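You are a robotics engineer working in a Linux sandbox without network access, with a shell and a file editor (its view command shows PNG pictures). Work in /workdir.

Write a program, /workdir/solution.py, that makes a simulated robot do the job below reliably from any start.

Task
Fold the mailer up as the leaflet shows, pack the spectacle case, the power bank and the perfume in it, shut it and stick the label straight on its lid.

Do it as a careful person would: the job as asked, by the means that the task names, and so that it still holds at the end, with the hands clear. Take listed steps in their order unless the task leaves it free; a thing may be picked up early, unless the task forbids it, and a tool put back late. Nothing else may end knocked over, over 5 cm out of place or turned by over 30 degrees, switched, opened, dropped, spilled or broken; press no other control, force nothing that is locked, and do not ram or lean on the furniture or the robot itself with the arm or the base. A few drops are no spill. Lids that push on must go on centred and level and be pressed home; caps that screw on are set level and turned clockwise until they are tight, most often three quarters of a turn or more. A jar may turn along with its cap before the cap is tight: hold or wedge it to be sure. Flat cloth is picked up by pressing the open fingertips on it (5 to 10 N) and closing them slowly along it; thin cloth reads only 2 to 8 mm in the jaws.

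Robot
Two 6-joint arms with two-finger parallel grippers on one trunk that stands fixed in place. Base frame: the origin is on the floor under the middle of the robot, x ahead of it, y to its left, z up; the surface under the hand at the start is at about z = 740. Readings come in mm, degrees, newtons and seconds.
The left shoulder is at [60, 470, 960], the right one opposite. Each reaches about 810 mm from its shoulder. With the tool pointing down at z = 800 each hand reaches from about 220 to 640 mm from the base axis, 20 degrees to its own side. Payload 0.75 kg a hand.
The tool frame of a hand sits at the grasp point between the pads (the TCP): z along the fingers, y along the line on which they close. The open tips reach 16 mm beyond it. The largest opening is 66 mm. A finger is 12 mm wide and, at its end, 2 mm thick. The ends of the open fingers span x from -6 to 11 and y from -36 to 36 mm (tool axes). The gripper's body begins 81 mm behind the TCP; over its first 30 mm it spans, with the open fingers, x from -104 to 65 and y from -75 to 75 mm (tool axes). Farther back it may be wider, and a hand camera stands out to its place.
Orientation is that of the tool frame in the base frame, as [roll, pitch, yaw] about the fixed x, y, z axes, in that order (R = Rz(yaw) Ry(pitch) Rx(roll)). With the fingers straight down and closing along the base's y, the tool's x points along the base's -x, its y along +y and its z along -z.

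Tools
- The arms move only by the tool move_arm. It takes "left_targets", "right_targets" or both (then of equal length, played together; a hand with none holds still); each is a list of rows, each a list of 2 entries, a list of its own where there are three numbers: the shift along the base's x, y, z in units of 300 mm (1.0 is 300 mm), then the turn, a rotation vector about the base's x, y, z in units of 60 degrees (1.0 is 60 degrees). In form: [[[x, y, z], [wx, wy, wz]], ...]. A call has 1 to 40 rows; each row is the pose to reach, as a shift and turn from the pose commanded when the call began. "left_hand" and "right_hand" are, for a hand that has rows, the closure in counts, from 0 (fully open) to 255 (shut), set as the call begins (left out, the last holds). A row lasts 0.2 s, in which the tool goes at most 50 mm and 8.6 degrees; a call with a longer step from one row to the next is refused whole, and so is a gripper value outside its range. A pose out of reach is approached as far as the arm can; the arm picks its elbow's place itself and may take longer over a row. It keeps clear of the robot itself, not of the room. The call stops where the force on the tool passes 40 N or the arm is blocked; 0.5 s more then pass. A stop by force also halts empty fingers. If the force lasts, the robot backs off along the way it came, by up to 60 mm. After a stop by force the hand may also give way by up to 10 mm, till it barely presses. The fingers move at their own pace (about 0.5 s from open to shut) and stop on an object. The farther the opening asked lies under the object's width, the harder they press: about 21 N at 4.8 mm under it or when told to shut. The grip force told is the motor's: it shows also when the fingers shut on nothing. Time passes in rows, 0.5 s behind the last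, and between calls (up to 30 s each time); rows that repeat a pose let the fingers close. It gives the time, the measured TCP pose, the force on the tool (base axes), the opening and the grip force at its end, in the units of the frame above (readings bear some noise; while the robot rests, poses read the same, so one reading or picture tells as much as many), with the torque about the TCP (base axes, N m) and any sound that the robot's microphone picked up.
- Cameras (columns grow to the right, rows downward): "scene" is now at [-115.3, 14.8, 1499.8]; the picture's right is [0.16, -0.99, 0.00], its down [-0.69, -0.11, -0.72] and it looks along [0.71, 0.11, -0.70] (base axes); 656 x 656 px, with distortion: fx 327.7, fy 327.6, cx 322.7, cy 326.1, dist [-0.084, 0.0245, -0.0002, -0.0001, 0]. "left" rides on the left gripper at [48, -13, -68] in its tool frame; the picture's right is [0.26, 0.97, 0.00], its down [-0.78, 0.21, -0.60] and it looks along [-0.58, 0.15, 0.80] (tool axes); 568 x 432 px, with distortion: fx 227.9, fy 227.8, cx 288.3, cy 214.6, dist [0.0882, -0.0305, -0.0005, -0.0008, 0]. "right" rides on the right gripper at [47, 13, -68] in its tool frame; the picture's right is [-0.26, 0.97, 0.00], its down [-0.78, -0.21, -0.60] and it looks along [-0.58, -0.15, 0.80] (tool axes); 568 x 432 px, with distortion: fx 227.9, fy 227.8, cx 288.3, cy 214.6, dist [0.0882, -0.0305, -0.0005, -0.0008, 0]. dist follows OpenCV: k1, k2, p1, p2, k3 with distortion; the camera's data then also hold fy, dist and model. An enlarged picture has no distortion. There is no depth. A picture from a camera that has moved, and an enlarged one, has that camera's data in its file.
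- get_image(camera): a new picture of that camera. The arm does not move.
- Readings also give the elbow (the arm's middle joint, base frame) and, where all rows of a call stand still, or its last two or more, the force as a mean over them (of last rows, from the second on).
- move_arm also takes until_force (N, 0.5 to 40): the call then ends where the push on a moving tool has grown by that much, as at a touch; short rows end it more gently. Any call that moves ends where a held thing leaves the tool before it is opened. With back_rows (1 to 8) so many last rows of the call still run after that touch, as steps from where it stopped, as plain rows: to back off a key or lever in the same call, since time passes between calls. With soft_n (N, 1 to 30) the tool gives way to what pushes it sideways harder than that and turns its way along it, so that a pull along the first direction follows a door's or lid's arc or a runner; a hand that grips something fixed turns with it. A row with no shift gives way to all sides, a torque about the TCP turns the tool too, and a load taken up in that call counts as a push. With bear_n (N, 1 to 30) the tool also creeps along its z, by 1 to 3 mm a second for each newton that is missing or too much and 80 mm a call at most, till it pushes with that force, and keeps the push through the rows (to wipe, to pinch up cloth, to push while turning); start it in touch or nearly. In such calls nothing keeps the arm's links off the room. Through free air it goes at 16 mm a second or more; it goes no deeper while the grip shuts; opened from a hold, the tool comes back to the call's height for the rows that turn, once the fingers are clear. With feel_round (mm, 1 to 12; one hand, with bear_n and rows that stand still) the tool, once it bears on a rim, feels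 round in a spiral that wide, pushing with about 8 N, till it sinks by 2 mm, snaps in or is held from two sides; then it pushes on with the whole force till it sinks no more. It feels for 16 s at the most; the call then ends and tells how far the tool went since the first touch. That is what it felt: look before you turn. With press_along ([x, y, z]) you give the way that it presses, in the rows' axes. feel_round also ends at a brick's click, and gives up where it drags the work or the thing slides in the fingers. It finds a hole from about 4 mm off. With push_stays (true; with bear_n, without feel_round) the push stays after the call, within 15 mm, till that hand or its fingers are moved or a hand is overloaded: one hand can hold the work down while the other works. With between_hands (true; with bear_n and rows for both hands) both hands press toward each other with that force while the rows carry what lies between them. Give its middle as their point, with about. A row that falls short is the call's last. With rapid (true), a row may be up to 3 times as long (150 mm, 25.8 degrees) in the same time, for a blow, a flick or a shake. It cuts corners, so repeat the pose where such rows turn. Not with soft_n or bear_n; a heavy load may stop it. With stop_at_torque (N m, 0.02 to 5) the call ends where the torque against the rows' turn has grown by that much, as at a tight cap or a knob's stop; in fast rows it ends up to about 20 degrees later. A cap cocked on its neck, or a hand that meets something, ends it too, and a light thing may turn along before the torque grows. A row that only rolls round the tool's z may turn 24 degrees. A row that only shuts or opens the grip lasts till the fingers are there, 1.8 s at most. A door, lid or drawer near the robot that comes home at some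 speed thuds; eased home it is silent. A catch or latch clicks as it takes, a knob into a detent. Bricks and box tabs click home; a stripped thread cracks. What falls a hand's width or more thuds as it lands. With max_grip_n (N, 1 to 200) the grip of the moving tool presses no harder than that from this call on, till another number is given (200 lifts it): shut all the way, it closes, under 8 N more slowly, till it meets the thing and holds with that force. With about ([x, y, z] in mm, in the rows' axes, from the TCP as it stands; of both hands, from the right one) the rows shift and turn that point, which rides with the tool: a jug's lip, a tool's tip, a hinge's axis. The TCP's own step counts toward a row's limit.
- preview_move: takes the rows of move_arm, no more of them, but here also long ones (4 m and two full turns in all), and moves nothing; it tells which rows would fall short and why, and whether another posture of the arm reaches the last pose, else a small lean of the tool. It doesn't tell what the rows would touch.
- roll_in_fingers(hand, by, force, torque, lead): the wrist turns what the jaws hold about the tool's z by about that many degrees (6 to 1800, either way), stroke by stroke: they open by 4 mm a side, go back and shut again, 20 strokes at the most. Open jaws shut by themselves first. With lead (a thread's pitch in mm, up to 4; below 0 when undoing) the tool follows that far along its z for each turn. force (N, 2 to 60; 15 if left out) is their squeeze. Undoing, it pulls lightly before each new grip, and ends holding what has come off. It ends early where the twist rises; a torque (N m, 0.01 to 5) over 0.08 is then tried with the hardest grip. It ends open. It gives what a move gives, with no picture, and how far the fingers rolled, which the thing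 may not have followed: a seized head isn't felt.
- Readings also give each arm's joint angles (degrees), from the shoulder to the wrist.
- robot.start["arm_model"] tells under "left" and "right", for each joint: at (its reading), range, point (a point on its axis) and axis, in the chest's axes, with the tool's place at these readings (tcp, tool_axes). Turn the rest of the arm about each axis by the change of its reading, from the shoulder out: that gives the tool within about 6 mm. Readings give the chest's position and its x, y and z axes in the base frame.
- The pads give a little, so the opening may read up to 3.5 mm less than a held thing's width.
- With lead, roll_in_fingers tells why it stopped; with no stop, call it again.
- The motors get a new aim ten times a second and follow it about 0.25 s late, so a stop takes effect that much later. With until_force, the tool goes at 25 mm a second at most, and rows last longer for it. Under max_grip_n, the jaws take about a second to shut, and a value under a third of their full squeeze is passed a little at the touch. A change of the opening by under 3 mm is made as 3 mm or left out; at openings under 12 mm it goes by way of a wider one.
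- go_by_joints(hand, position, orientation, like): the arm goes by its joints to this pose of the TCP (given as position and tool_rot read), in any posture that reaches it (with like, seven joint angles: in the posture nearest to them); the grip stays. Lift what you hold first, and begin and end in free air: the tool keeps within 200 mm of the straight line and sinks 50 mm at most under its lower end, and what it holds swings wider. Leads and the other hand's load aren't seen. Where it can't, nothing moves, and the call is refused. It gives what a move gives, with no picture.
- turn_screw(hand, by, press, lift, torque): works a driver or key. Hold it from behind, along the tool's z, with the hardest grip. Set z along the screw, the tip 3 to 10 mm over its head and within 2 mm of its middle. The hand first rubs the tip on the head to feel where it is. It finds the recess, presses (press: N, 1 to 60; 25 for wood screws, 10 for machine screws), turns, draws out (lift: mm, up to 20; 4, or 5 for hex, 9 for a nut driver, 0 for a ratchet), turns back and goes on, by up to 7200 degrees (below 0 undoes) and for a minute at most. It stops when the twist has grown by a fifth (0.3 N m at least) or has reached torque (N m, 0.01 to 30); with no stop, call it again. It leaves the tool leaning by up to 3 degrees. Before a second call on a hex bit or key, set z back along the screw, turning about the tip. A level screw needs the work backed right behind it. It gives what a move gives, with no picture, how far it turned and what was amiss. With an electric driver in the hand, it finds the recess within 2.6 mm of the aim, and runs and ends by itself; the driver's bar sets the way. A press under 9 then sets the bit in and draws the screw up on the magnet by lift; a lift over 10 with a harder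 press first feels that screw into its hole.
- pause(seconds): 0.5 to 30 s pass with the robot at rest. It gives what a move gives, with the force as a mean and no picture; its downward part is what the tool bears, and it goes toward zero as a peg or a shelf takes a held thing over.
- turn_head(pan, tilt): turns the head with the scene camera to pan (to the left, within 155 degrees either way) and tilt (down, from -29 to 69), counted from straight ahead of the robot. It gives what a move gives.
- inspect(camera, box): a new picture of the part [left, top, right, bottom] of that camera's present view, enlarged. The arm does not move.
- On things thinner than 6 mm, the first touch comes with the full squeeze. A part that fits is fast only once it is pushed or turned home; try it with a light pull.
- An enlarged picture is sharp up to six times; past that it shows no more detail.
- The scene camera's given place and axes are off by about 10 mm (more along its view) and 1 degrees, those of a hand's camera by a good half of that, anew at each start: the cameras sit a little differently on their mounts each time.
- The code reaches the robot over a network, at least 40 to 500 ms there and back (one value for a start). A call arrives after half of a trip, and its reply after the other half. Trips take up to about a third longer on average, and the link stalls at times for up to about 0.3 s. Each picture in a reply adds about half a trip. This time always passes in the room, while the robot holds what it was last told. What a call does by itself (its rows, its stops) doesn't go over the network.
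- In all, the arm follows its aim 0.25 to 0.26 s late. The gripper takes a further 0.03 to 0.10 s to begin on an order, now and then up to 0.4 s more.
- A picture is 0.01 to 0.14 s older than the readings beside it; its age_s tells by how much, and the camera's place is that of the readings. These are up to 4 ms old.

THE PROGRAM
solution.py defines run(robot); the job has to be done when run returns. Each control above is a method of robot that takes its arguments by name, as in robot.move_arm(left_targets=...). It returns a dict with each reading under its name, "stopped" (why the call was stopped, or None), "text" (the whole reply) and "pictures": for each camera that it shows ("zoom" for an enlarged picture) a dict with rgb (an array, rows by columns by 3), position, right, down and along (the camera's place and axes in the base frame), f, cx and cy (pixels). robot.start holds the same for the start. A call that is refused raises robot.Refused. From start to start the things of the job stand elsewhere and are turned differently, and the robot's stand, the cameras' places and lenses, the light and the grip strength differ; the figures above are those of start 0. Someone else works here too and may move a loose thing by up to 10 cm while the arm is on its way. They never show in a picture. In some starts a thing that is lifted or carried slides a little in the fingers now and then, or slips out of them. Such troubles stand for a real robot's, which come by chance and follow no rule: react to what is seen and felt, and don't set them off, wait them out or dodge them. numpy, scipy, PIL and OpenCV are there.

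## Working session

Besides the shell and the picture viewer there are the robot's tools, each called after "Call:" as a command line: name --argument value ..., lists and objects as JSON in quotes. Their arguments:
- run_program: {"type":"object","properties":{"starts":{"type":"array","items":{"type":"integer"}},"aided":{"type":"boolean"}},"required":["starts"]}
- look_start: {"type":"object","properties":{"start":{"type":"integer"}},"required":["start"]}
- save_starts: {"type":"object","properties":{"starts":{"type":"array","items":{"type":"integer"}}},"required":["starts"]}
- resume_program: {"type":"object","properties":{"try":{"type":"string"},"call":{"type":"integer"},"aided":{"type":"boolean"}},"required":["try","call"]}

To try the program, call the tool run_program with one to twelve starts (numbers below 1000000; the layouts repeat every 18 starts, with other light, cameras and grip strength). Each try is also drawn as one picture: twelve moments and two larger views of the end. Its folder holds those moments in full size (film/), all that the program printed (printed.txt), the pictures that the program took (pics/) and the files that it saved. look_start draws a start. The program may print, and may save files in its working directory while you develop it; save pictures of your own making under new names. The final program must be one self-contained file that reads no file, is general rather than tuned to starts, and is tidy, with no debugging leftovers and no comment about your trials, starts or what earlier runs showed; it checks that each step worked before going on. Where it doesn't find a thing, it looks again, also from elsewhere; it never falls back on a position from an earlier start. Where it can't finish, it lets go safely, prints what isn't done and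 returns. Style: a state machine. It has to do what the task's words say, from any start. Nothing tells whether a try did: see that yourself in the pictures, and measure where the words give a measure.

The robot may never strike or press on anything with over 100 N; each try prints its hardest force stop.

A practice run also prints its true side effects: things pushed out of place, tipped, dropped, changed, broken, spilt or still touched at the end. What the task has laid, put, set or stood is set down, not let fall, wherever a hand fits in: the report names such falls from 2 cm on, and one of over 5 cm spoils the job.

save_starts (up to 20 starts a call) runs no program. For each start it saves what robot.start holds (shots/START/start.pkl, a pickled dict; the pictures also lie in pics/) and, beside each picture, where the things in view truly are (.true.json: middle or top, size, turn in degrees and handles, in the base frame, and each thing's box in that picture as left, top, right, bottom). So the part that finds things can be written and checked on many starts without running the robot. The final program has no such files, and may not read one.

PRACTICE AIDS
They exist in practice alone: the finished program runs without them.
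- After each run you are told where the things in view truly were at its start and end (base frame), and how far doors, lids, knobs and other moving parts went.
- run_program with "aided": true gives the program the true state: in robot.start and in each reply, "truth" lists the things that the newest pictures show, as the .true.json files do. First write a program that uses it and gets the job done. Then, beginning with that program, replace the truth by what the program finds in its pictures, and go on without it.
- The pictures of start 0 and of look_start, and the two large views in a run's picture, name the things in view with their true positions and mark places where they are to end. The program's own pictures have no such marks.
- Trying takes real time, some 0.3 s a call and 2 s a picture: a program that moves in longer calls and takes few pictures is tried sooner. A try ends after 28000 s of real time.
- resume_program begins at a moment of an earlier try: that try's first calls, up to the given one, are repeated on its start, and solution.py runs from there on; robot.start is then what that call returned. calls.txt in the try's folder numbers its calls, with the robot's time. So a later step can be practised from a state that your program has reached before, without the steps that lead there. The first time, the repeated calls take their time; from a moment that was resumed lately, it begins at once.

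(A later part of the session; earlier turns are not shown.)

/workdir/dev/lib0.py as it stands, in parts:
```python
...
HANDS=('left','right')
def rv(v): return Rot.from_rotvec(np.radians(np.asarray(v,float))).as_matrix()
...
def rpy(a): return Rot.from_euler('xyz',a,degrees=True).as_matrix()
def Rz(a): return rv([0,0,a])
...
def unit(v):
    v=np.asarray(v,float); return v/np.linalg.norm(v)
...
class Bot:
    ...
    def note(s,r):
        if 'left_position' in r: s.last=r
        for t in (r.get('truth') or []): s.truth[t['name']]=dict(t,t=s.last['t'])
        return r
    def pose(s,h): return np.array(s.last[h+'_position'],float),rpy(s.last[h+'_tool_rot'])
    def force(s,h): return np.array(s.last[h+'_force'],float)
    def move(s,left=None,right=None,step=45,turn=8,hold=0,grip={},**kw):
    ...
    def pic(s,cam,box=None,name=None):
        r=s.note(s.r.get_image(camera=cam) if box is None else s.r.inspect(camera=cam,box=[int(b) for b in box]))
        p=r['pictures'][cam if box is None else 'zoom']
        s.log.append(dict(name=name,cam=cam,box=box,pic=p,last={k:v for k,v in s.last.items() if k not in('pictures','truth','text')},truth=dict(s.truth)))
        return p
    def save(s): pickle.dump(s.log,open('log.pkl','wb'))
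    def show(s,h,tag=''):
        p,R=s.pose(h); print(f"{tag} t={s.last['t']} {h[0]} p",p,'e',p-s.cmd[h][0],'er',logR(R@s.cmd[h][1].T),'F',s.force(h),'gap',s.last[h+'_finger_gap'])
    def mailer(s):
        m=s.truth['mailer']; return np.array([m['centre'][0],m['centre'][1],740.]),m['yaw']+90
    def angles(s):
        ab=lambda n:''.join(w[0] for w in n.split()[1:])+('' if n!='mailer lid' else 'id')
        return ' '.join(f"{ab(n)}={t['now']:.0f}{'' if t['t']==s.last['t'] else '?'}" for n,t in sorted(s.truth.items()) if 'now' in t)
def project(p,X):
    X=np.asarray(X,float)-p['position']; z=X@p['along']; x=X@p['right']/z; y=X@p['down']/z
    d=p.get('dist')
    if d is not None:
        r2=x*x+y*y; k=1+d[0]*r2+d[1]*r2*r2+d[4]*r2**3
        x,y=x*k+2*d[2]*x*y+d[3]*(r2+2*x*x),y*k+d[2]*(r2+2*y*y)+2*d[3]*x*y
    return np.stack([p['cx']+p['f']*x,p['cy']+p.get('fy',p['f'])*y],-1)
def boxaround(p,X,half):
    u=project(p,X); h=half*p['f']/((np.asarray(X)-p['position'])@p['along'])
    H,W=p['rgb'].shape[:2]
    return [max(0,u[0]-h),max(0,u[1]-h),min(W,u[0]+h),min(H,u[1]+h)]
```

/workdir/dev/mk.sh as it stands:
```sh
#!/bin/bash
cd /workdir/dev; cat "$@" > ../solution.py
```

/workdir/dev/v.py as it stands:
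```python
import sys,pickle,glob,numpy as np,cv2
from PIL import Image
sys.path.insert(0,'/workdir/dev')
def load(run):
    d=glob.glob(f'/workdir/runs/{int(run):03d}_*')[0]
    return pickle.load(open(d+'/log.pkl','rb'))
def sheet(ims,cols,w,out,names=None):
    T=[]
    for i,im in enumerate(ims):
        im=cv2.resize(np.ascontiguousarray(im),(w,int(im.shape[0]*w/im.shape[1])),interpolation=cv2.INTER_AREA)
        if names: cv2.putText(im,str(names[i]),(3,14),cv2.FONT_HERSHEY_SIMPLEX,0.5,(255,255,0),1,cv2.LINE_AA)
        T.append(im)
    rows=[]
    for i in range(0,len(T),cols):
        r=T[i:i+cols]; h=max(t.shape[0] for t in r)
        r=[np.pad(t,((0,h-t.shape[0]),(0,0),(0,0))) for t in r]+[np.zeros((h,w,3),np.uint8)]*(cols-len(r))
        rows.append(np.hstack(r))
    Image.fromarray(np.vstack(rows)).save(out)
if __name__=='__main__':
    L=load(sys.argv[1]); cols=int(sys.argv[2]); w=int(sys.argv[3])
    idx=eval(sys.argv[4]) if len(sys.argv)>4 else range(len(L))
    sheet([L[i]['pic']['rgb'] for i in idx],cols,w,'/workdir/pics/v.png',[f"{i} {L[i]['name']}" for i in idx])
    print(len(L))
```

View /workdir/pics/v.png

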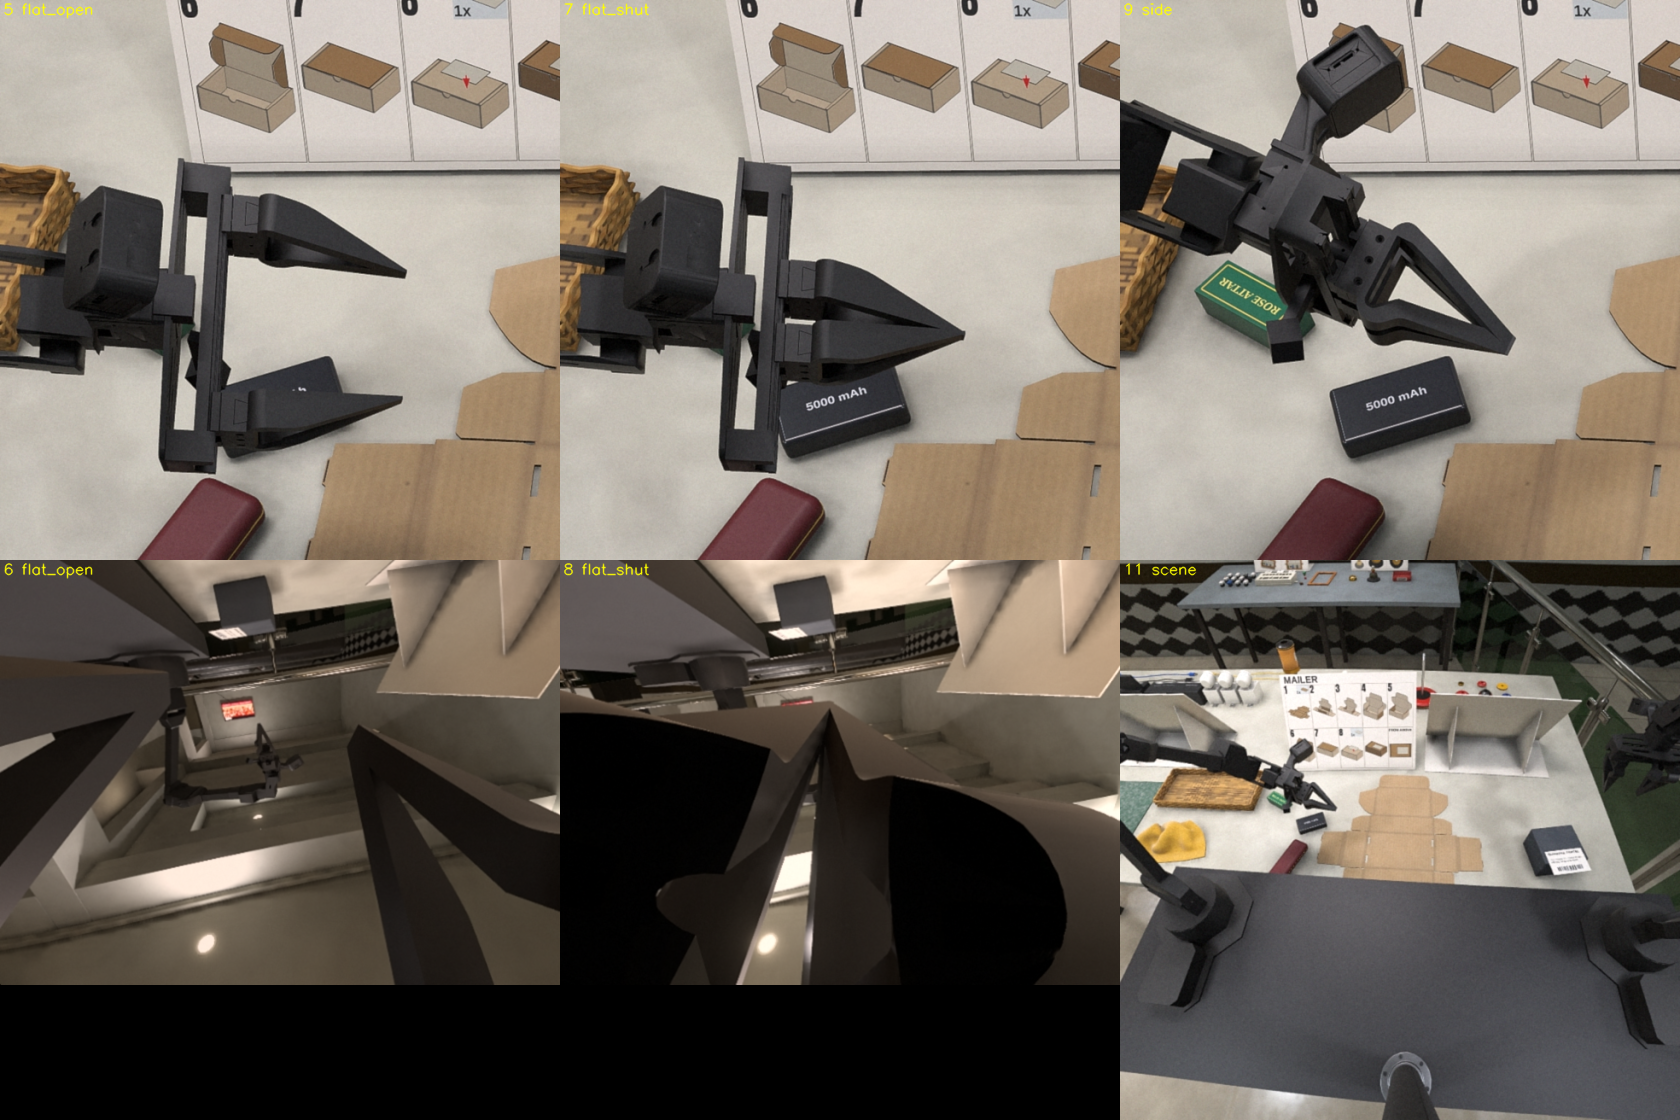

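```bash
cd /workdir; cat > dev/t1.py <<'EOF'
from v import *
from lib0 import *
L=load(4)
S=2.4
X0,X1,Y0,Y1=-135,310,-250,250
ys,xs=np.meshgrid(Y1-np.arange(int((Y1-Y0)*S))/S,X1-np.arange(int((X1-X0)*S))/S)
c=np.array([314.3,44,742.6]); R=Rz(0.45)
P=np.stack([xs,ys,0*xs],-1)@R.T+c
out=np.zeros(xs.shape+(3,),np.uint8)
for i in range(1,5):
    p=L[i]['pic']; u=project(p,P).astype(np.float32)
    im=cv2.remap(p['rgb'],u[...,0],u[...,1],cv2.INTER_CUBIC)
    ok=(u.min(-1)>1)&(u.max(-1)<654)
    out[ok]=im[ok]
for x in range(-100,301,50):
    v=int((X1-x)*S); cv2.line(out,(0,v),(15,v),(255,0,0),1); cv2.putText(out,str(x),(16,v+4),0,0.45,(255,0,0),1)
for y in range(-200,201,50):
    v=int((Y1-y)*S); cv2.line(out,(v,0),(v,15),(255,0,0),1); cv2.putText(out,str(y),(v-10,28),0,0.45,(255,0,0),1)
Image.fromarray(out).save('/workdir/pics/v.png')
# gripper
ims=[]
for i,ax in ((5,1),(7,1),(9,0)):
    p=L[i]['pic']; l=L[i]['last']; t=np.array(l['left_position']); Rt=rpy(l['left_tool_rot'])
    S=2.5
    zs,ws=np.meshgrid(-200+np.arange(int(240*S))/S,-120+np.arange(int(240*S))/S)
    P=t+zs[...,None]*Rt[:,2]+ws[...,None]*Rt[:,ax]
    u=project(p,P).astype(np.float32); im=cv2.remap(p['rgb'],u[...,0],u[...,1],cv2.INTER_CUBIC)
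    im=(255*(im/255.)**0.6).astype(np.uint8)
    for z in range(-200,41,20):
        v=int((z+200)*S); cv2.line(im,(v,0),(v,599),(255,0,0) if z==0 else (0,160,255),1); cv2.putText(im,str(z),(v+1,12),0,0.35,(255,0,0),1)
    for z in range(-120,121,20):
        v=int((z+120)*S); cv2.line(im,(0,v),(599,v),(255,0,0) if z==0 else (0,160,255),1); cv2.putText(im,str(z),(565,v-2),0,0.35,(255,0,0),1)
    ims.append(im); print(Rt.T@unit(t-p['position']))
Image.fromarray(np.hstack(ims)).save('/workdir/pics/v2.png')
EOF
cd dev; python3 t1.py
```

```text
[0.9 0.3 0. ]
[0.9 0.3 0. ]
[-0.2  1.  -0.2]
```

View /workdir/pics/v.png

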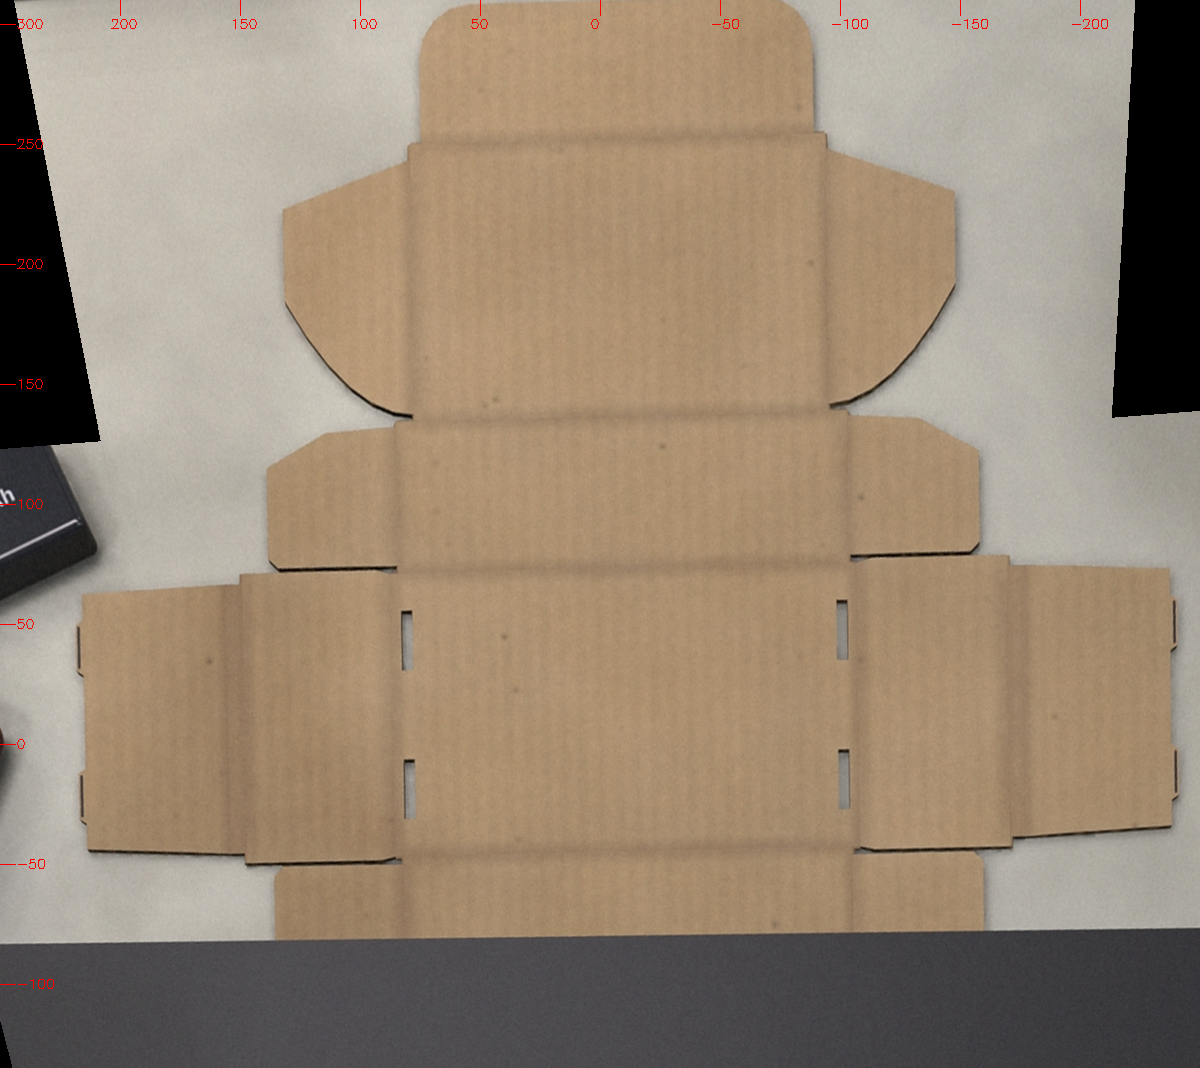

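View /workdir/pics/v2.png

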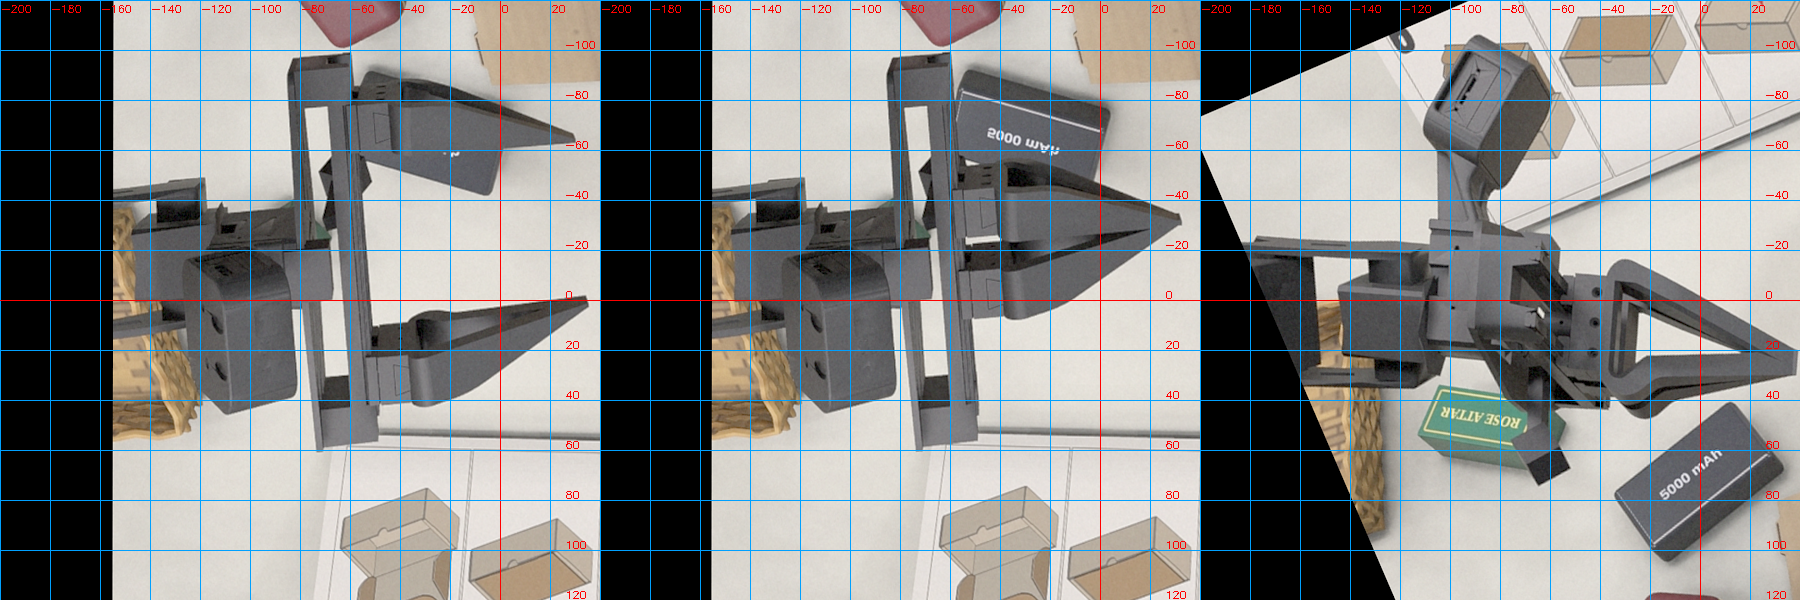

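```bash
cd /workdir
cat > dev/t2.py <<'EOF'
from lib0 import *
import pickle
np.set_printoptions(precision=2,suppress=True,linewidth=200)
for s in (0,1,2,3):
  st=pickle.load(open(f'../shots/{s}/start.pkl','rb'))
  for h in HANDS:
    m=st['arm_model'][h]
    P=np.array(m['point']);A=np.array(m['axis']);q=np.array(m['at']);t=np.array(m['tcp']);R=np.array(m['tool_axes']).T
    P=P.copy();A=A.copy()
    for i in range(7):
        if i==2: continue
        Q=rv(-q[i]*unit(A[i]))
        for j in range(i+1,7): P[j]=P[i]+Q@(P[j]-P[i]); A[j]=Q@A[j]
        t=P[i]+Q@(t-P[i]); R=Q@R
    print(s,h,P[3:].ravel(),t,'\n     ',A[[0,1,3,4,5,6]].ravel(),R.T.ravel())
EOF
cd dev; python3 t2.py
```

```text
0 left [119.55 469.96 300.02 119.6  470.   500.06 119.57 469.97 600.04 119.58 470.05 704.75] [119.5  470.04 799.76] 
      [ 0.  0. -1. -0.  1.  0. -0.  1. -0. -0.  0. -1. -0.  1. -0.  0.  0. -1.] [ 1. -0.  0.  0.  1.  0. -0. -0.  1.]
0 right [ 119.53 -470.02  299.98  119.51 -470.02  499.98  119.56 -470.04  600.04  119.58 -469.99  704.76] [ 119.51 -470.05  799.78] 
      [ 0.  0.  1. -0.  1.  0. -0.  1. -0.  0.  0.  1.  0.  1.  0. -0.  0.  1.] [ 1.  0.  0. -0.  1.  0. -0.  0.  1.]
1 left [119.51 470.01 300.04 119.47 469.97 500.08 119.5  470.05 600.07 119.49 470.02 704.78] [119.42 470.03 799.79] 
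      [ 0.  0. -1.  0.  1.  0.  0.  1. -0.  0. -0. -1.  0.  1. -0.  0. -0. -1.] [ 1. -0.  0.  0.  1. -0. -0.  0.  1.]
1 right [ 119.57 -470.02  300.    119.59 -470.05  500.02  119.55 -469.99  599.95  119.52 -470.04  704.66] [ 119.46 -470.07  799.68] 
      [ 0.  0.  1.  0.  1.  0.  0.  1. -0.  0. -0.  1.  0.  1.  0.  0. -0.  1.] [ 1.  0.  0. -0.  1. -0. -0. -0.  1.]
2 left [119.53 469.98 300.03 119.57 469.98 500.07 119.55 470.03 600.06 119.59 469.95 704.88] [119.5  469.99 799.79] 
      [ 0.  0. -1. -0.  1.  0. -0.  1. -0. -0.  0. -1. -0.  1.  0. -0.  0. -1.] [ 1. -0.  0.  0.  1.  0. -0. -0.  1.]
2 right [ 119.53 -469.95  300.04  119.59 -470.02  500.02  119.56 -470.02  600.    119.49 -470.03  704.81] [ 119.45 -470.1   799.83] 
      [ 0.  0.  1. -0.  1.  0. -0.  1.  0.  0. -0.  1. -0.  1.  0.  0. -0.  1.] [ 1.  0.  0. -0.  1.  0. -0. -0.  1.]
3 left [119.6  470.06 299.96 119.6  470.05 499.92 119.6  470.01 599.95 119.56 470.   704.67] [119.47 470.02 799.68] 
      [ 0.  0. -1.  0.  1.  0.  0.  1. -0.  0. -0. -1. -0.  1.  0.  0.  0. -1.] [ 1. -0.  0.  0.  1.  0. -0.  0.  1.]
3 right [ 119.59 -470.    299.96  119.6  -469.99  499.98  119.6  -469.94  599.97  119.61 -470.02  704.68] [ 119.54 -470.    799.69] 
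      [ 0.  0.  1.  0.  1.  0.  0.  1.  0.  0.  0.  1.  0.  1. -0.  0.  0.  1.] [ 1.  0.  0. -0.  1. -0. -0.  0.  1.]
```

```bash
cd /workdir; cat >> dev/lib0.py <<'EOF'
SG={'left':-1,'right':1}
LIM=np.array([[-175,175],[-104,70],[2,178],[-175,175],[-105,126],[-175,175]],float)
def Ry(a): return rv([0,a,0])
def fk(h,q,full=False):
    s=SG[h]; sh=np.array([60,-470*s,960.])
    R1=Rz(s*q[0])@Ry(q[1]); el=sh+R1@[59.55,0,300]; R2=R1@Ry(q[2]); wr=el+R2@[0,0,300]
    R=R2@Rz(s*q[3])@Ry(q[4])@Rz(s*q[5]); p=wr+R@[0,0,199.75]
    return (p,R,sh,el,wr) if full else (p,R)
def ik(h,p,R,like=None):
    s=SG[h]; w=p-R[:,2]*199.75-np.array([60,-470*s,960.])
    q0=np.degrees(np.arctan2(w[1],w[0]))*s; r=np.hypot(w[0],w[1]); d=np.hypot(r,w[2]); L=np.hypot(59.55,300)
    if d>L+300: return None
    a=np.degrees(np.arctan2(r,w[2])-np.arccos((L*L+d*d-300**2)/(2*L*d)))
    q1=a-np.degrees(np.arctan2(59.55,300)); e=np.array([r,w[2]])-L*np.array([np.sin(np.radians(a)),np.cos(np.radians(a))])
    q2=np.degrees(np.arctan2(e[0],e[1]))-q1; q2=(q2+180)%360-180
    M=(Rz(s*q0)@Ry(q1+q2)).T@R; e=Rot.from_matrix(M).as_euler('ZYZ',degrees=True)
    out=[]
    for f in (0,1):
        q=np.array([q0,q1,q2,s*(e[0]+180*f),e[1]*(1-2*f),s*(e[2]+180*f)]); q[3:]=(q[3:]+180)%360-180; out.append(q)
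    return out[0] if like is None else min(out,key=lambda q:np.abs(q-like).sum())
def joints(r,h): return np.delete(np.array(r[h+'_joint angles'],float),2)
def tilted(az,tilt,roll=0):
    """fingers lean by tilt from straight down, pointing toward azimuth az; roll 0: tool y level, tool -x toward az"""
    return Rz(az)@Ry(-tilt)@DOWN@Rz(roll)
def at(tip,R,off=(0,0,16)): return (np.asarray(tip,float)-R@np.asarray(off,float),R)
EOF
cat > dev/t3.py <<'EOF'
from lib0 import *
A=np.array
st=pickle.load(open(f'../shots/3/start.pkl','rb'))
for h in HANDS:
    print(fk(h,joints(st,h))[0],st[h+'_position'],ik(h,A(st[h+'_position']),rpy(st[h+'_tool_rot'])),joints(st,h))
for roll in (0,90,-90,180):
    print(roll,ik('left',*at([314,280,740],tilted(-90,45,roll))),ik('right',*at([314,0,740],tilted(90,25,roll))),tilted(-90,45,roll).T.ravel())
EOF
cd dev; python3 t3.py
```

```text
[477.1 352.8 993.6] [477.4, 352.9, 993.9] [15.7 15.8 81.7  0.  83.4 15.5] [15.7 15.8 81.7  0.  83.4 15.4]
[ 348.   -57.1 1019.4] [347.8, -57.1, 1019.1] [55.1 31.8 51.5 -0.1 97.7 54.9] [55.1 31.8 51.4  0.  97.7 54.9]
0 [   8.4   30.6  139.3   88.1   44.4 -165.6] [ 56.2  41.3  93.4  30.6  27.6 -58.9] [-0.   0.7 -0.7  1.   0.   0.   0.  -0.7 -0.7]
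90 [  8.4  30.6 139.3  88.1  44.4 104.4] [56.2 41.3 93.4 30.6 27.6 31.1] [ 1.   0.  -0.   0.  -0.7  0.7  0.  -0.7 -0.7]
-90 [  8.4  30.6 139.3  88.1  44.4 -75.6] [  56.2   41.3   93.4   30.6   27.6 -148.9] [-1.  -0.  -0.   0.   0.7 -0.7  0.  -0.7 -0.7]
180 [  8.4  30.6 139.3  88.1  44.4  14.4] [ 56.2  41.3  93.4  30.6  27.6 121.1] [ 0.  -0.7  0.7 -1.  -0.   0.   0.  -0.7 -0.7]
```

```bash
cd /workdir; cat > dev/e2.py <<'EOF'
def run(robot):
    b=Bot(robot); A=np.array
    c,a=b.mailer()
    M=lambda X,Y,Z: c+Rz(a)@A([X,Y,Z],float)
    b.note(robot.turn_head(pan=5,tilt=56))
    RL=tilted(a-90,45,-90); RR=tilted(a+90,30,90); off=(0,34,16)
    b.move(left=[at(M(0,250,120),RL,off)],right=[at(M(0,-30,120),RR)],grip={'right':255,'left':0})
    sc=b.pic('scene',name='scene')
    b.move(left=[at(M(0,250,30),RL,off)],right=[at(M(0,-30,30),RR)],step=20)
    b.show('left');b.show('right')
    for z in (20,15,10,5,0,-5,-10):
        b.move(left=[at(M(0,250,z),RL,off)],right=[at(M(0,-30,z),RR)])
        b.show('left',z);b.show('right',z)
    box=boxaround(sc,M(0,215,10),70)
    b.pic('scene',box,name='down'); b.pic('left',name='down')
    for y in (240,230,220,210,200):
        b.move(left=[at(M(0,y,-6),RL,off)],step=4); b.show('left',y)
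        b.pic('scene',box,name=y); print(b.angles(),b.truth['mailer']['centre'])
    for z in (0,5,10,20):
        b.move(left=[at(M(0,200,z),RL,off)],step=4); b.show('left',z)
        b.pic('scene',box,name=z); print(b.angles(),b.truth['mailer']['centre'])
    b.pic('scene',name='scene')
    b.save()
EOF
dev/mk.sh lib0.py e2.py
```

```text
(no output)
```

Call:
run_program --starts '[0]' --aided true

```text
start 0: the program ran to its end; ended at 21 s after 32 calls; force stops 0; side effects: lp box is still touched; lp box left inner is still touched; picture: runs/005_start0/film.png
truly, at the start (base frame, mm): mailer middle [344.0, 144.0, 741.0], turned -85.0 degrees; spectacle case middle [397.0, 483.0, 753.0], turned -3.0 degrees; mailer inside top [348.0, 144.0, 743.0], turned -85.0 degrees; power bank middle [583.0, 444.0, 750.0], turned -13.0 degrees; perfume middle [444.0, 587.0, 753.0], turned 47.0 degrees; label middle [390.0, -274.0, 815.0], turned -107.0 degrees; mailer right front ear middle [266.0, 16.0, 741.0], turned to -0.0 degrees (shut 90.0, open 0.0); mailer right outer wall middle [355.0, 14.0, 741.0], turned to -0.0 degrees (shut 90.0, open 0.0); mailer right wall top middle [358.0, -20.0, 741.0], turned to 0.0 degrees (shut 90.0, open 0.0); mailer right inner wall middle [361.0, -54.0, 741.0], turned to 0.0 degrees (shut 90.0, open 0.0); mailer front wall middle [254.0, 136.0, 741.0], turned to -0.0 degrees (shut 90.0, open 0.0); mailer right back ear middle [443.0, 31.0, 741.0], turned to 0.0 degrees (shut 90.0, open 0.0); mailer back wall middle [435.0, 152.0, 741.0], turned to -0.0 degrees (shut 90.0, open 0.0); mailer left inner wall middle [328.0, 342.0, 741.0], turned to 0.0 degrees (shut 90.0, open 0.0); mailer left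 front ear middle [245.0, 257.0, 741.0], turned to -0.0 degrees (shut 90.0, open 0.0); mailer left wall top middle [331.0, 308.0, 741.0], turned to 0.0 degrees (shut 90.0, open 0.0)
truly, at the end (base frame, mm): mailer middle [357.0, 116.0, 741.0], turned -84.0 degrees; spectacle case middle [397.0, 483.0, 753.0], turned -3.0 degrees; mailer inside top [361.0, 116.0, 743.0], turned -84.0 degrees; power bank middle [583.0, 444.0, 750.0], turned -13.0 degrees; perfume middle [444.0, 587.0, 753.0], turned 47.0 degrees; label middle [390.0, -274.0, 815.0], turned -107.0 degrees; mailer left inner wall middle [336.0, 313.0, 755.0], turned to 5.1 degrees (shut 90.0, open 0.0); mailer left wall top middle [340.0, 280.0, 747.0], turned to 5.4 degrees (shut 90.0, open 0.0); mailer back wall middle [447.0, 125.0, 742.0], turned to 0.0 degrees (shut 90.0, open 0.0); mailer front wall middle [267.0, 107.0, 742.0], turned to 0.0 degrees (shut 90.0, open 0.0); mailer left outer wall middle [343.0, 245.0, 744.0], turned to 4.2 degrees (shut 90.0, open 0.0); mailer right outer wall middle [370.0, -14.0, 742.0], turned to 0.0 degrees (shut 90.0, open 0.0); mailer right back ear middle [458.0, 4.0, 742.0], turned to 0.0 degrees (shut 90.0, open 0.0); mailer right front ear middle [280.0, -14.0, 742.0], turned to 0.0 degrees (shut 90.0, open 0.0); mailer right wall top middle [373.0, -48.0, 742.0], turned to -0.0 degrees (shut 90.0, open 0.0); mailer left front ear middle [256.0, 227.0, 742.0], turned to 0.0 degrees (shut 90.0, open 0.0)
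truly, parts that move: mailer right front ear turns from 90 (shut) to 0 (open) degrees: -0 at the start, -0 to -0 on the way, 0 at the end; mailer right outer wall turns from 90 (shut) to 0 (open) degrees: -0 at the start, -0 to -0 on the way, 0 at the end; mailer right wall top turns from 90 (shut) to 0 (open) degrees: 0 at the start, 0 to 0 on the way, -0 at the end; mailer right inner wall turns from 90 (shut) to 0 (open) degrees: 0 at the start, 0 to 0 on the way, 0 at the end; mailer front wall turns from 90 (shut) to 0 (open) degrees: -0 at the start, -0 to -0 on the way, 0 at the end; mailer right back ear turns from 90 (shut) to 0 (open) degrees: 0 at the start, 0 to 0 on the way, 0 at the end; mailer back wall turns from 90 (shut) to 0 (open) degrees: -0 at the start, -0 to -0 on the way, 0 at the end; mailer left inner wall turns from 90 (shut) to 0 (open) degrees: 0 at the start, 0 to 5.1 on the way, 5.1 at the end
1.8  3.7] er [-0.1  0.1  0.5] F [-1.2 -0.5  1.3] gap 66.0
5 t=7.8 r p [345.  101.1 761.6] e [-2.3 -5.   2.7] er [ 0.2  0.3 -0.3] F [-2.3 -3.9  2. ] gap 0.0
0 t=8.6 l p [319.2 378.4 779.5] e [-4.1 -2.   4.1] er [-0.1  0.2  0.6] F [-1.8 -0.3  1.6] gap 66.0
0 t=8.6 r p [345.  100.3 755.2] e [-2.3 -5.8  1.3] er [ 0.1  0.3 -0.3] F [-2.3 -5.8  0.8] gap 0.0
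-5 t=9.4 l p [318.9 379.  774.2] e [-4.4 -1.4  3.8] er [-0.1  0.1  0.5] F [-1.7 -0.3  1.3] gap 66.0
-5 t=9.4 r p [345.1 102.  754. ] e [-2.2 -4.1  5.1] er [ 0.5  0.2 -0.2] F [-4.7 -7.3  5.9] gap 0.0
-10 t=10.3 l p [319.5 379.6 770.8] e [-3.8 -0.8  5.4] er [-0.2  0.2  0.9] F [-5.   3.6 11.7] gap 64.8
-10 t=10.3 r p [346.1 103.5 753.5] e [-1.2 -2.6  9.6] er [ 1.   0.1 -0.3] F [-3.6 -5.5  7.3] gap 0.0
240 t=11.6 l p [321.4 378.8 770.9] e [-2.8  8.4  1.5] er [-0.2  1.2  2.5] F [-5.1  8.9  8.4] gap 65.4
bw=0 fw=0 lbe=0 lfe=0? liw=-0 low=0 lwt=-0 rbe=0 rfe=0 riw=0? row=0 rwt=-0 [346.0, 147.0, 741.0]
230 t=12.9 l p [326.1 370.4 771.1] e [ 1.  10.   1.7] er [0.1 0.3 2.9] F [-1.   8.6  5.1] gap 66.0
bw=0 fw=0 lbe=0 lfe=0? liw=0 low=0 lwt=0 rbe=0 rfe=0 riw=0? row=0 rwt=-0 [347.0, 145.0, 742.0]
220 t=14.2 l p [328.2 364.  771.5] e [ 2.3 13.5  2.1] er [0.4 0.2 3.3] F [0.  9.6 2.1] gap 66.0
bw=0 fw=0 lbe=0 lfe=0? liw=0 low=0 lwt=0 rbe=0 rfe=0 riw=0? row=0 rwt=-0 [350.0, 139.0, 742.0]
210 t=15.4 l p [330.9 355.2 771.2] e [ 4.1 14.7  1.8] er [0.4 0.  3.6] F [-1.  13.2  6.7] gap 66.0
bw=0 fw=0 lbe=0 lfe=0? liw=0 low=0 lwt=0 rbe=0 rfe=0 riw=0? row=0 rwt=-0 [353.0, 130.0, 741.0]
200 t=16.7 l p [331.4 345.1 771.2] e [ 3.7 14.5  1.8] er [ 0.4 -0.1  3.5] F [-2.4 10.1  4.4] gap 66.0
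bw=0 fw=0 lbe=0 lfe=0? liw=0 low=0 lwt=0 rbe=0 rfe=0 riw=0? row=0 rwt=-0 [356.0, 120.0, 741.0]
0 t=17.7 l p [328.4 339.9 772.9] e [ 0.7  9.3 -2.5] er [0.5 0.6 2.5] F [ 1.3  5.9 -3.3] gap 66.0
bw=0 fw=0 lbe=0 lfe=0 liw=0 low=0 lwt=0 rbe=0 rfe=0 riw=0? row=0 rwt=-0? [357.0, 116.0, 741.0]
5 t=18.8 l p [328.7 339.6 778.1] e [ 1.   9.  -2.3] er [0.7 0.6 2.4] F [ 2.   5.4 -3.5] gap 66.0
bw=0 fw=0 lbe=0 lfe=0 liw=2 low=0 lwt=2 rbe=0 rfe=0 riw=0? row=0 rwt=-0? [357.0, 116.0, 741.0]
10 t=19.9 l p [328.7 339.1 782.8] e [ 1.   8.5 -2.6] er [0.7 0.4 2.3] F [ 1.7  6.5 -3.5] gap 66.0
bw=0 fw=0 lbe=0 lfe=0 liw=3 low=2 lwt=3 rbe=0 rfe=0 riw=0? row=0 rwt=-0? [357.0, 116.0, 741.0]
20 t=21.1 l p [329.5 337.3 793.6] e [ 1.8  6.7 -1.8] er [0.6 0.3 2.1] F [ 1.3  4.  -2.3] gap 66.0
bw=0 fw=0 lbe=0? lfe=0 liw=5 low=4 lwt=5 rbe=0 rfe=0 riw=0? row=0 rwt=-0 [357.0, 116.0, 741.0]
```

```bash
cd /workdir; head -14 runs/005_start0/printed.txt; python3 dev/v.py 5 4 400 "[1,2,3,4,7,9,11,12]"
```

```text
 t=4.8 l p [322.3 379.  809.8] e [-1.  -1.4  4.4] er [ 0.  -0.4  0.5] F [0.8 0.2 0.9] gap 66.0
 t=4.8 r p [346.5 103.3 788.8] e [-0.8 -2.8  4.9] er [ 0.7 -0.  -0.3] F [-0.3  0.2  1.5] gap 0.0
20 t=5.5 l p [320.6 378.8 799.2] e [-2.7 -1.6  3.8] er [-0.1 -0.1  0.5] F [-0.8  0.1  2.3] gap 66.0
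20 t=5.5 r p [346.5 103.3 779.6] e [-0.8 -2.8  5.7] er [ 0.8 -0.  -0.3] F [ 1.3 -0.2  2.3] gap 0.0
15 t=6.3 l p [320.3 379.  794.1] e [-3.  -1.4  3.7] er [-0.1 -0.   0.5] F [-0.7 -0.3  3.1] gap 66.0
15 t=6.3 r p [346.  102.6 773.8] e [-1.3 -3.5  4.9] er [ 0.6  0.1 -0.3] F [-0.4 -1.   1.1] gap 0.0
10 t=7.0 l p [319.7 379.  788.6] e [-3.6 -1.4  3.2] er [-0.1  0.1  0.6] F [-1.  -0.1  1.6] gap 66.0
10 t=7.0 r p [345.4 101.8 766.8] e [-1.9 -4.3  2.9] er [ 0.4  0.2 -0.3] F [-0.9 -2.4  2. ] gap 0.0
5 t=7.8 l p [319.  378.6 784.1] e [-4.3 -1.8  3.7] er [-0.1  0.1  0.5] F [-1.2 -0.5  1.3] gap 66.0
5 t=7.8 r p [345.  101.1 761.6] e [-2.3 -5.   2.7] er [ 0.2  0.3 -0.3] F [-2.3 -3.9  2. ] gap 0.0
0 t=8.6 l p [319.2 378.4 779.5] e [-4.1 -2.   4.1] er [-0.1  0.2  0.6] F [-1.8 -0.3  1.6] gap 66.0
0 t=8.6 r p [345.  100.3 755.2] e [-2.3 -5.8  1.3] er [ 0.1  0.3 -0.3] F [-2.3 -5.8  0.8] gap 0.0
-5 t=9.4 l p [318.9 379.  774.2] e [-4.4 -1.4  3.8] er [-0.1  0.1  0.5] F [-1.7 -0.3  1.3] gap 66.0
-5 t=9.4 r p [345.1 102.  754. ] e [-2.2 -4.1  5.1] er [ 0.5  0.2 -0.2] F [-4.7 -7.3  5.9] gap 0.0
13
```

View /workdir/pics/v.png

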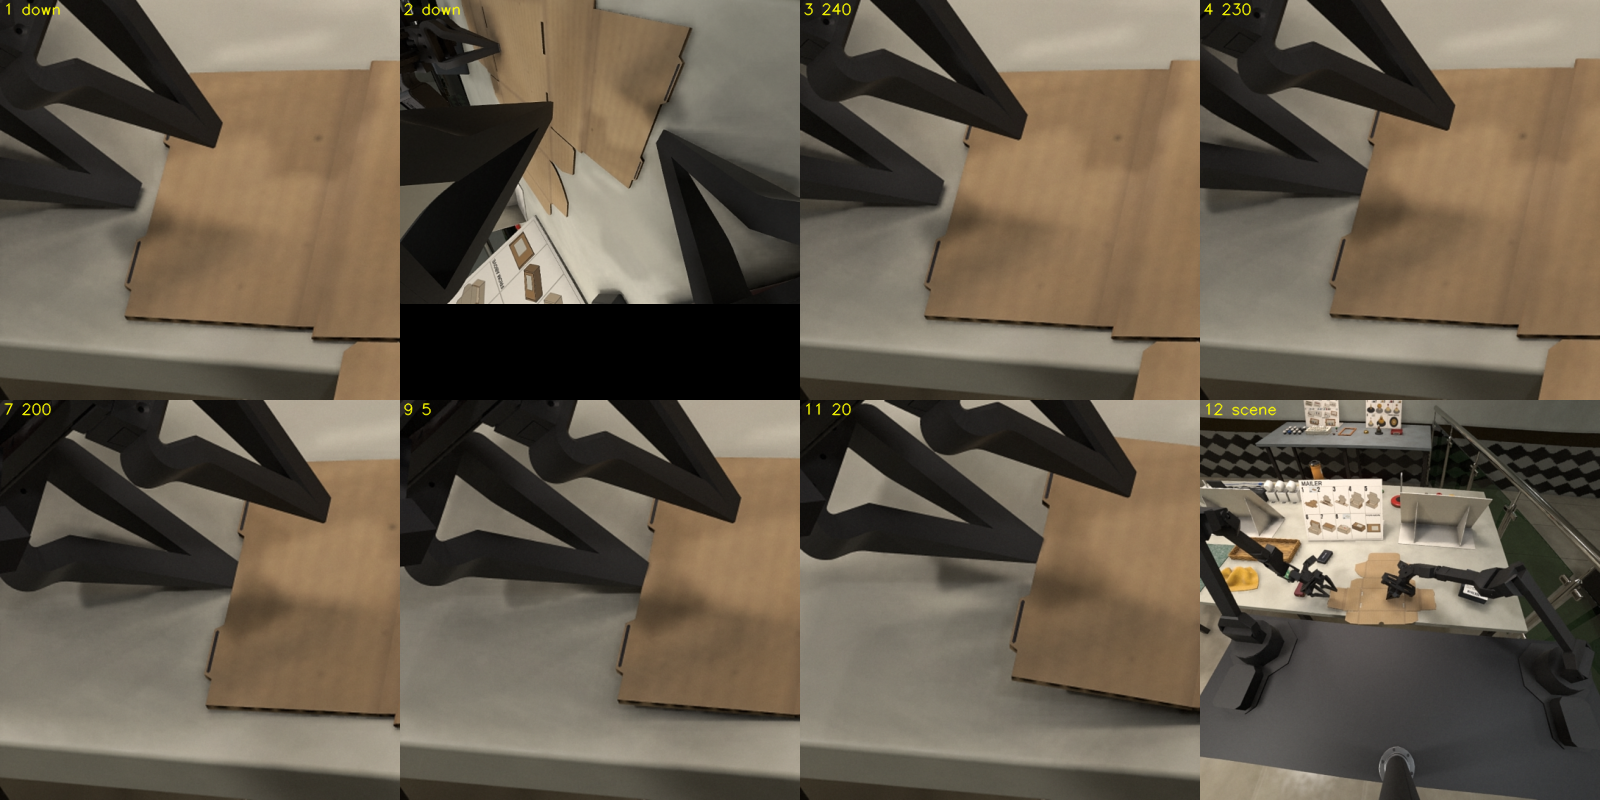

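```bash
cd /workdir
cat > dev/e3.py <<'EOF'
def run(robot):
    b=Bot(robot); A=np.array
    c,a=b.mailer()
    M=lambda X,Y,Z: c+Rz(a)@A([X,Y,Z],float)
    b.note(robot.turn_head(pan=5,tilt=56))
    RL=tilted(a-90,42,-90); RR=tilted(a+90,40,90)
    b.move(left=[at(M(0,245,120),RL)],right=[at(M(0,-70,120),RR)],grip={'right':255,'left':255})
    sc=b.pic('scene',name='scene')
    b.move(left=[at(M(0,245,30),RL),at(M(0,245,-9),RL)],right=[at(M(0,-70,30),RR),at(M(0,-70,-16),RR)],step=15)
    b.show('left');b.show('right')
    box=boxaround(sc,M(0,150,40),150)
    def go(Y,Z,R=RL,step=8):
        b.move(left=[at(M(0,Y,Z),R)],step=step); p,R=b.pose('left')
        b.pic('scene',box,name=(Y,Z)); print(b.last['t'],(Y,Z),Rz(-a)@(p+16*R[:,2]-c),b.force('left'),[x for x in b.angles().split() if x[:3] in('low','liw','lwt')],b.truth['mailer']['centre'])
    go(228,-7);go(215,-5);go(212,15);go(200,15);go(160,15);go(125,25)
    go(200,25)
    go(105,45);go(200,45)
    go(80,45);go(200,45)
    go(100,45);go(60,35);go(100,60);go(200,60)
    for i in range(2):
        b.note(robot.pause(seconds=15)); b.pic('scene',box); print(b.angles())
    b.save()
EOF
dev/mk.sh lib0.py e3.py
```

```text
(no output)
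```

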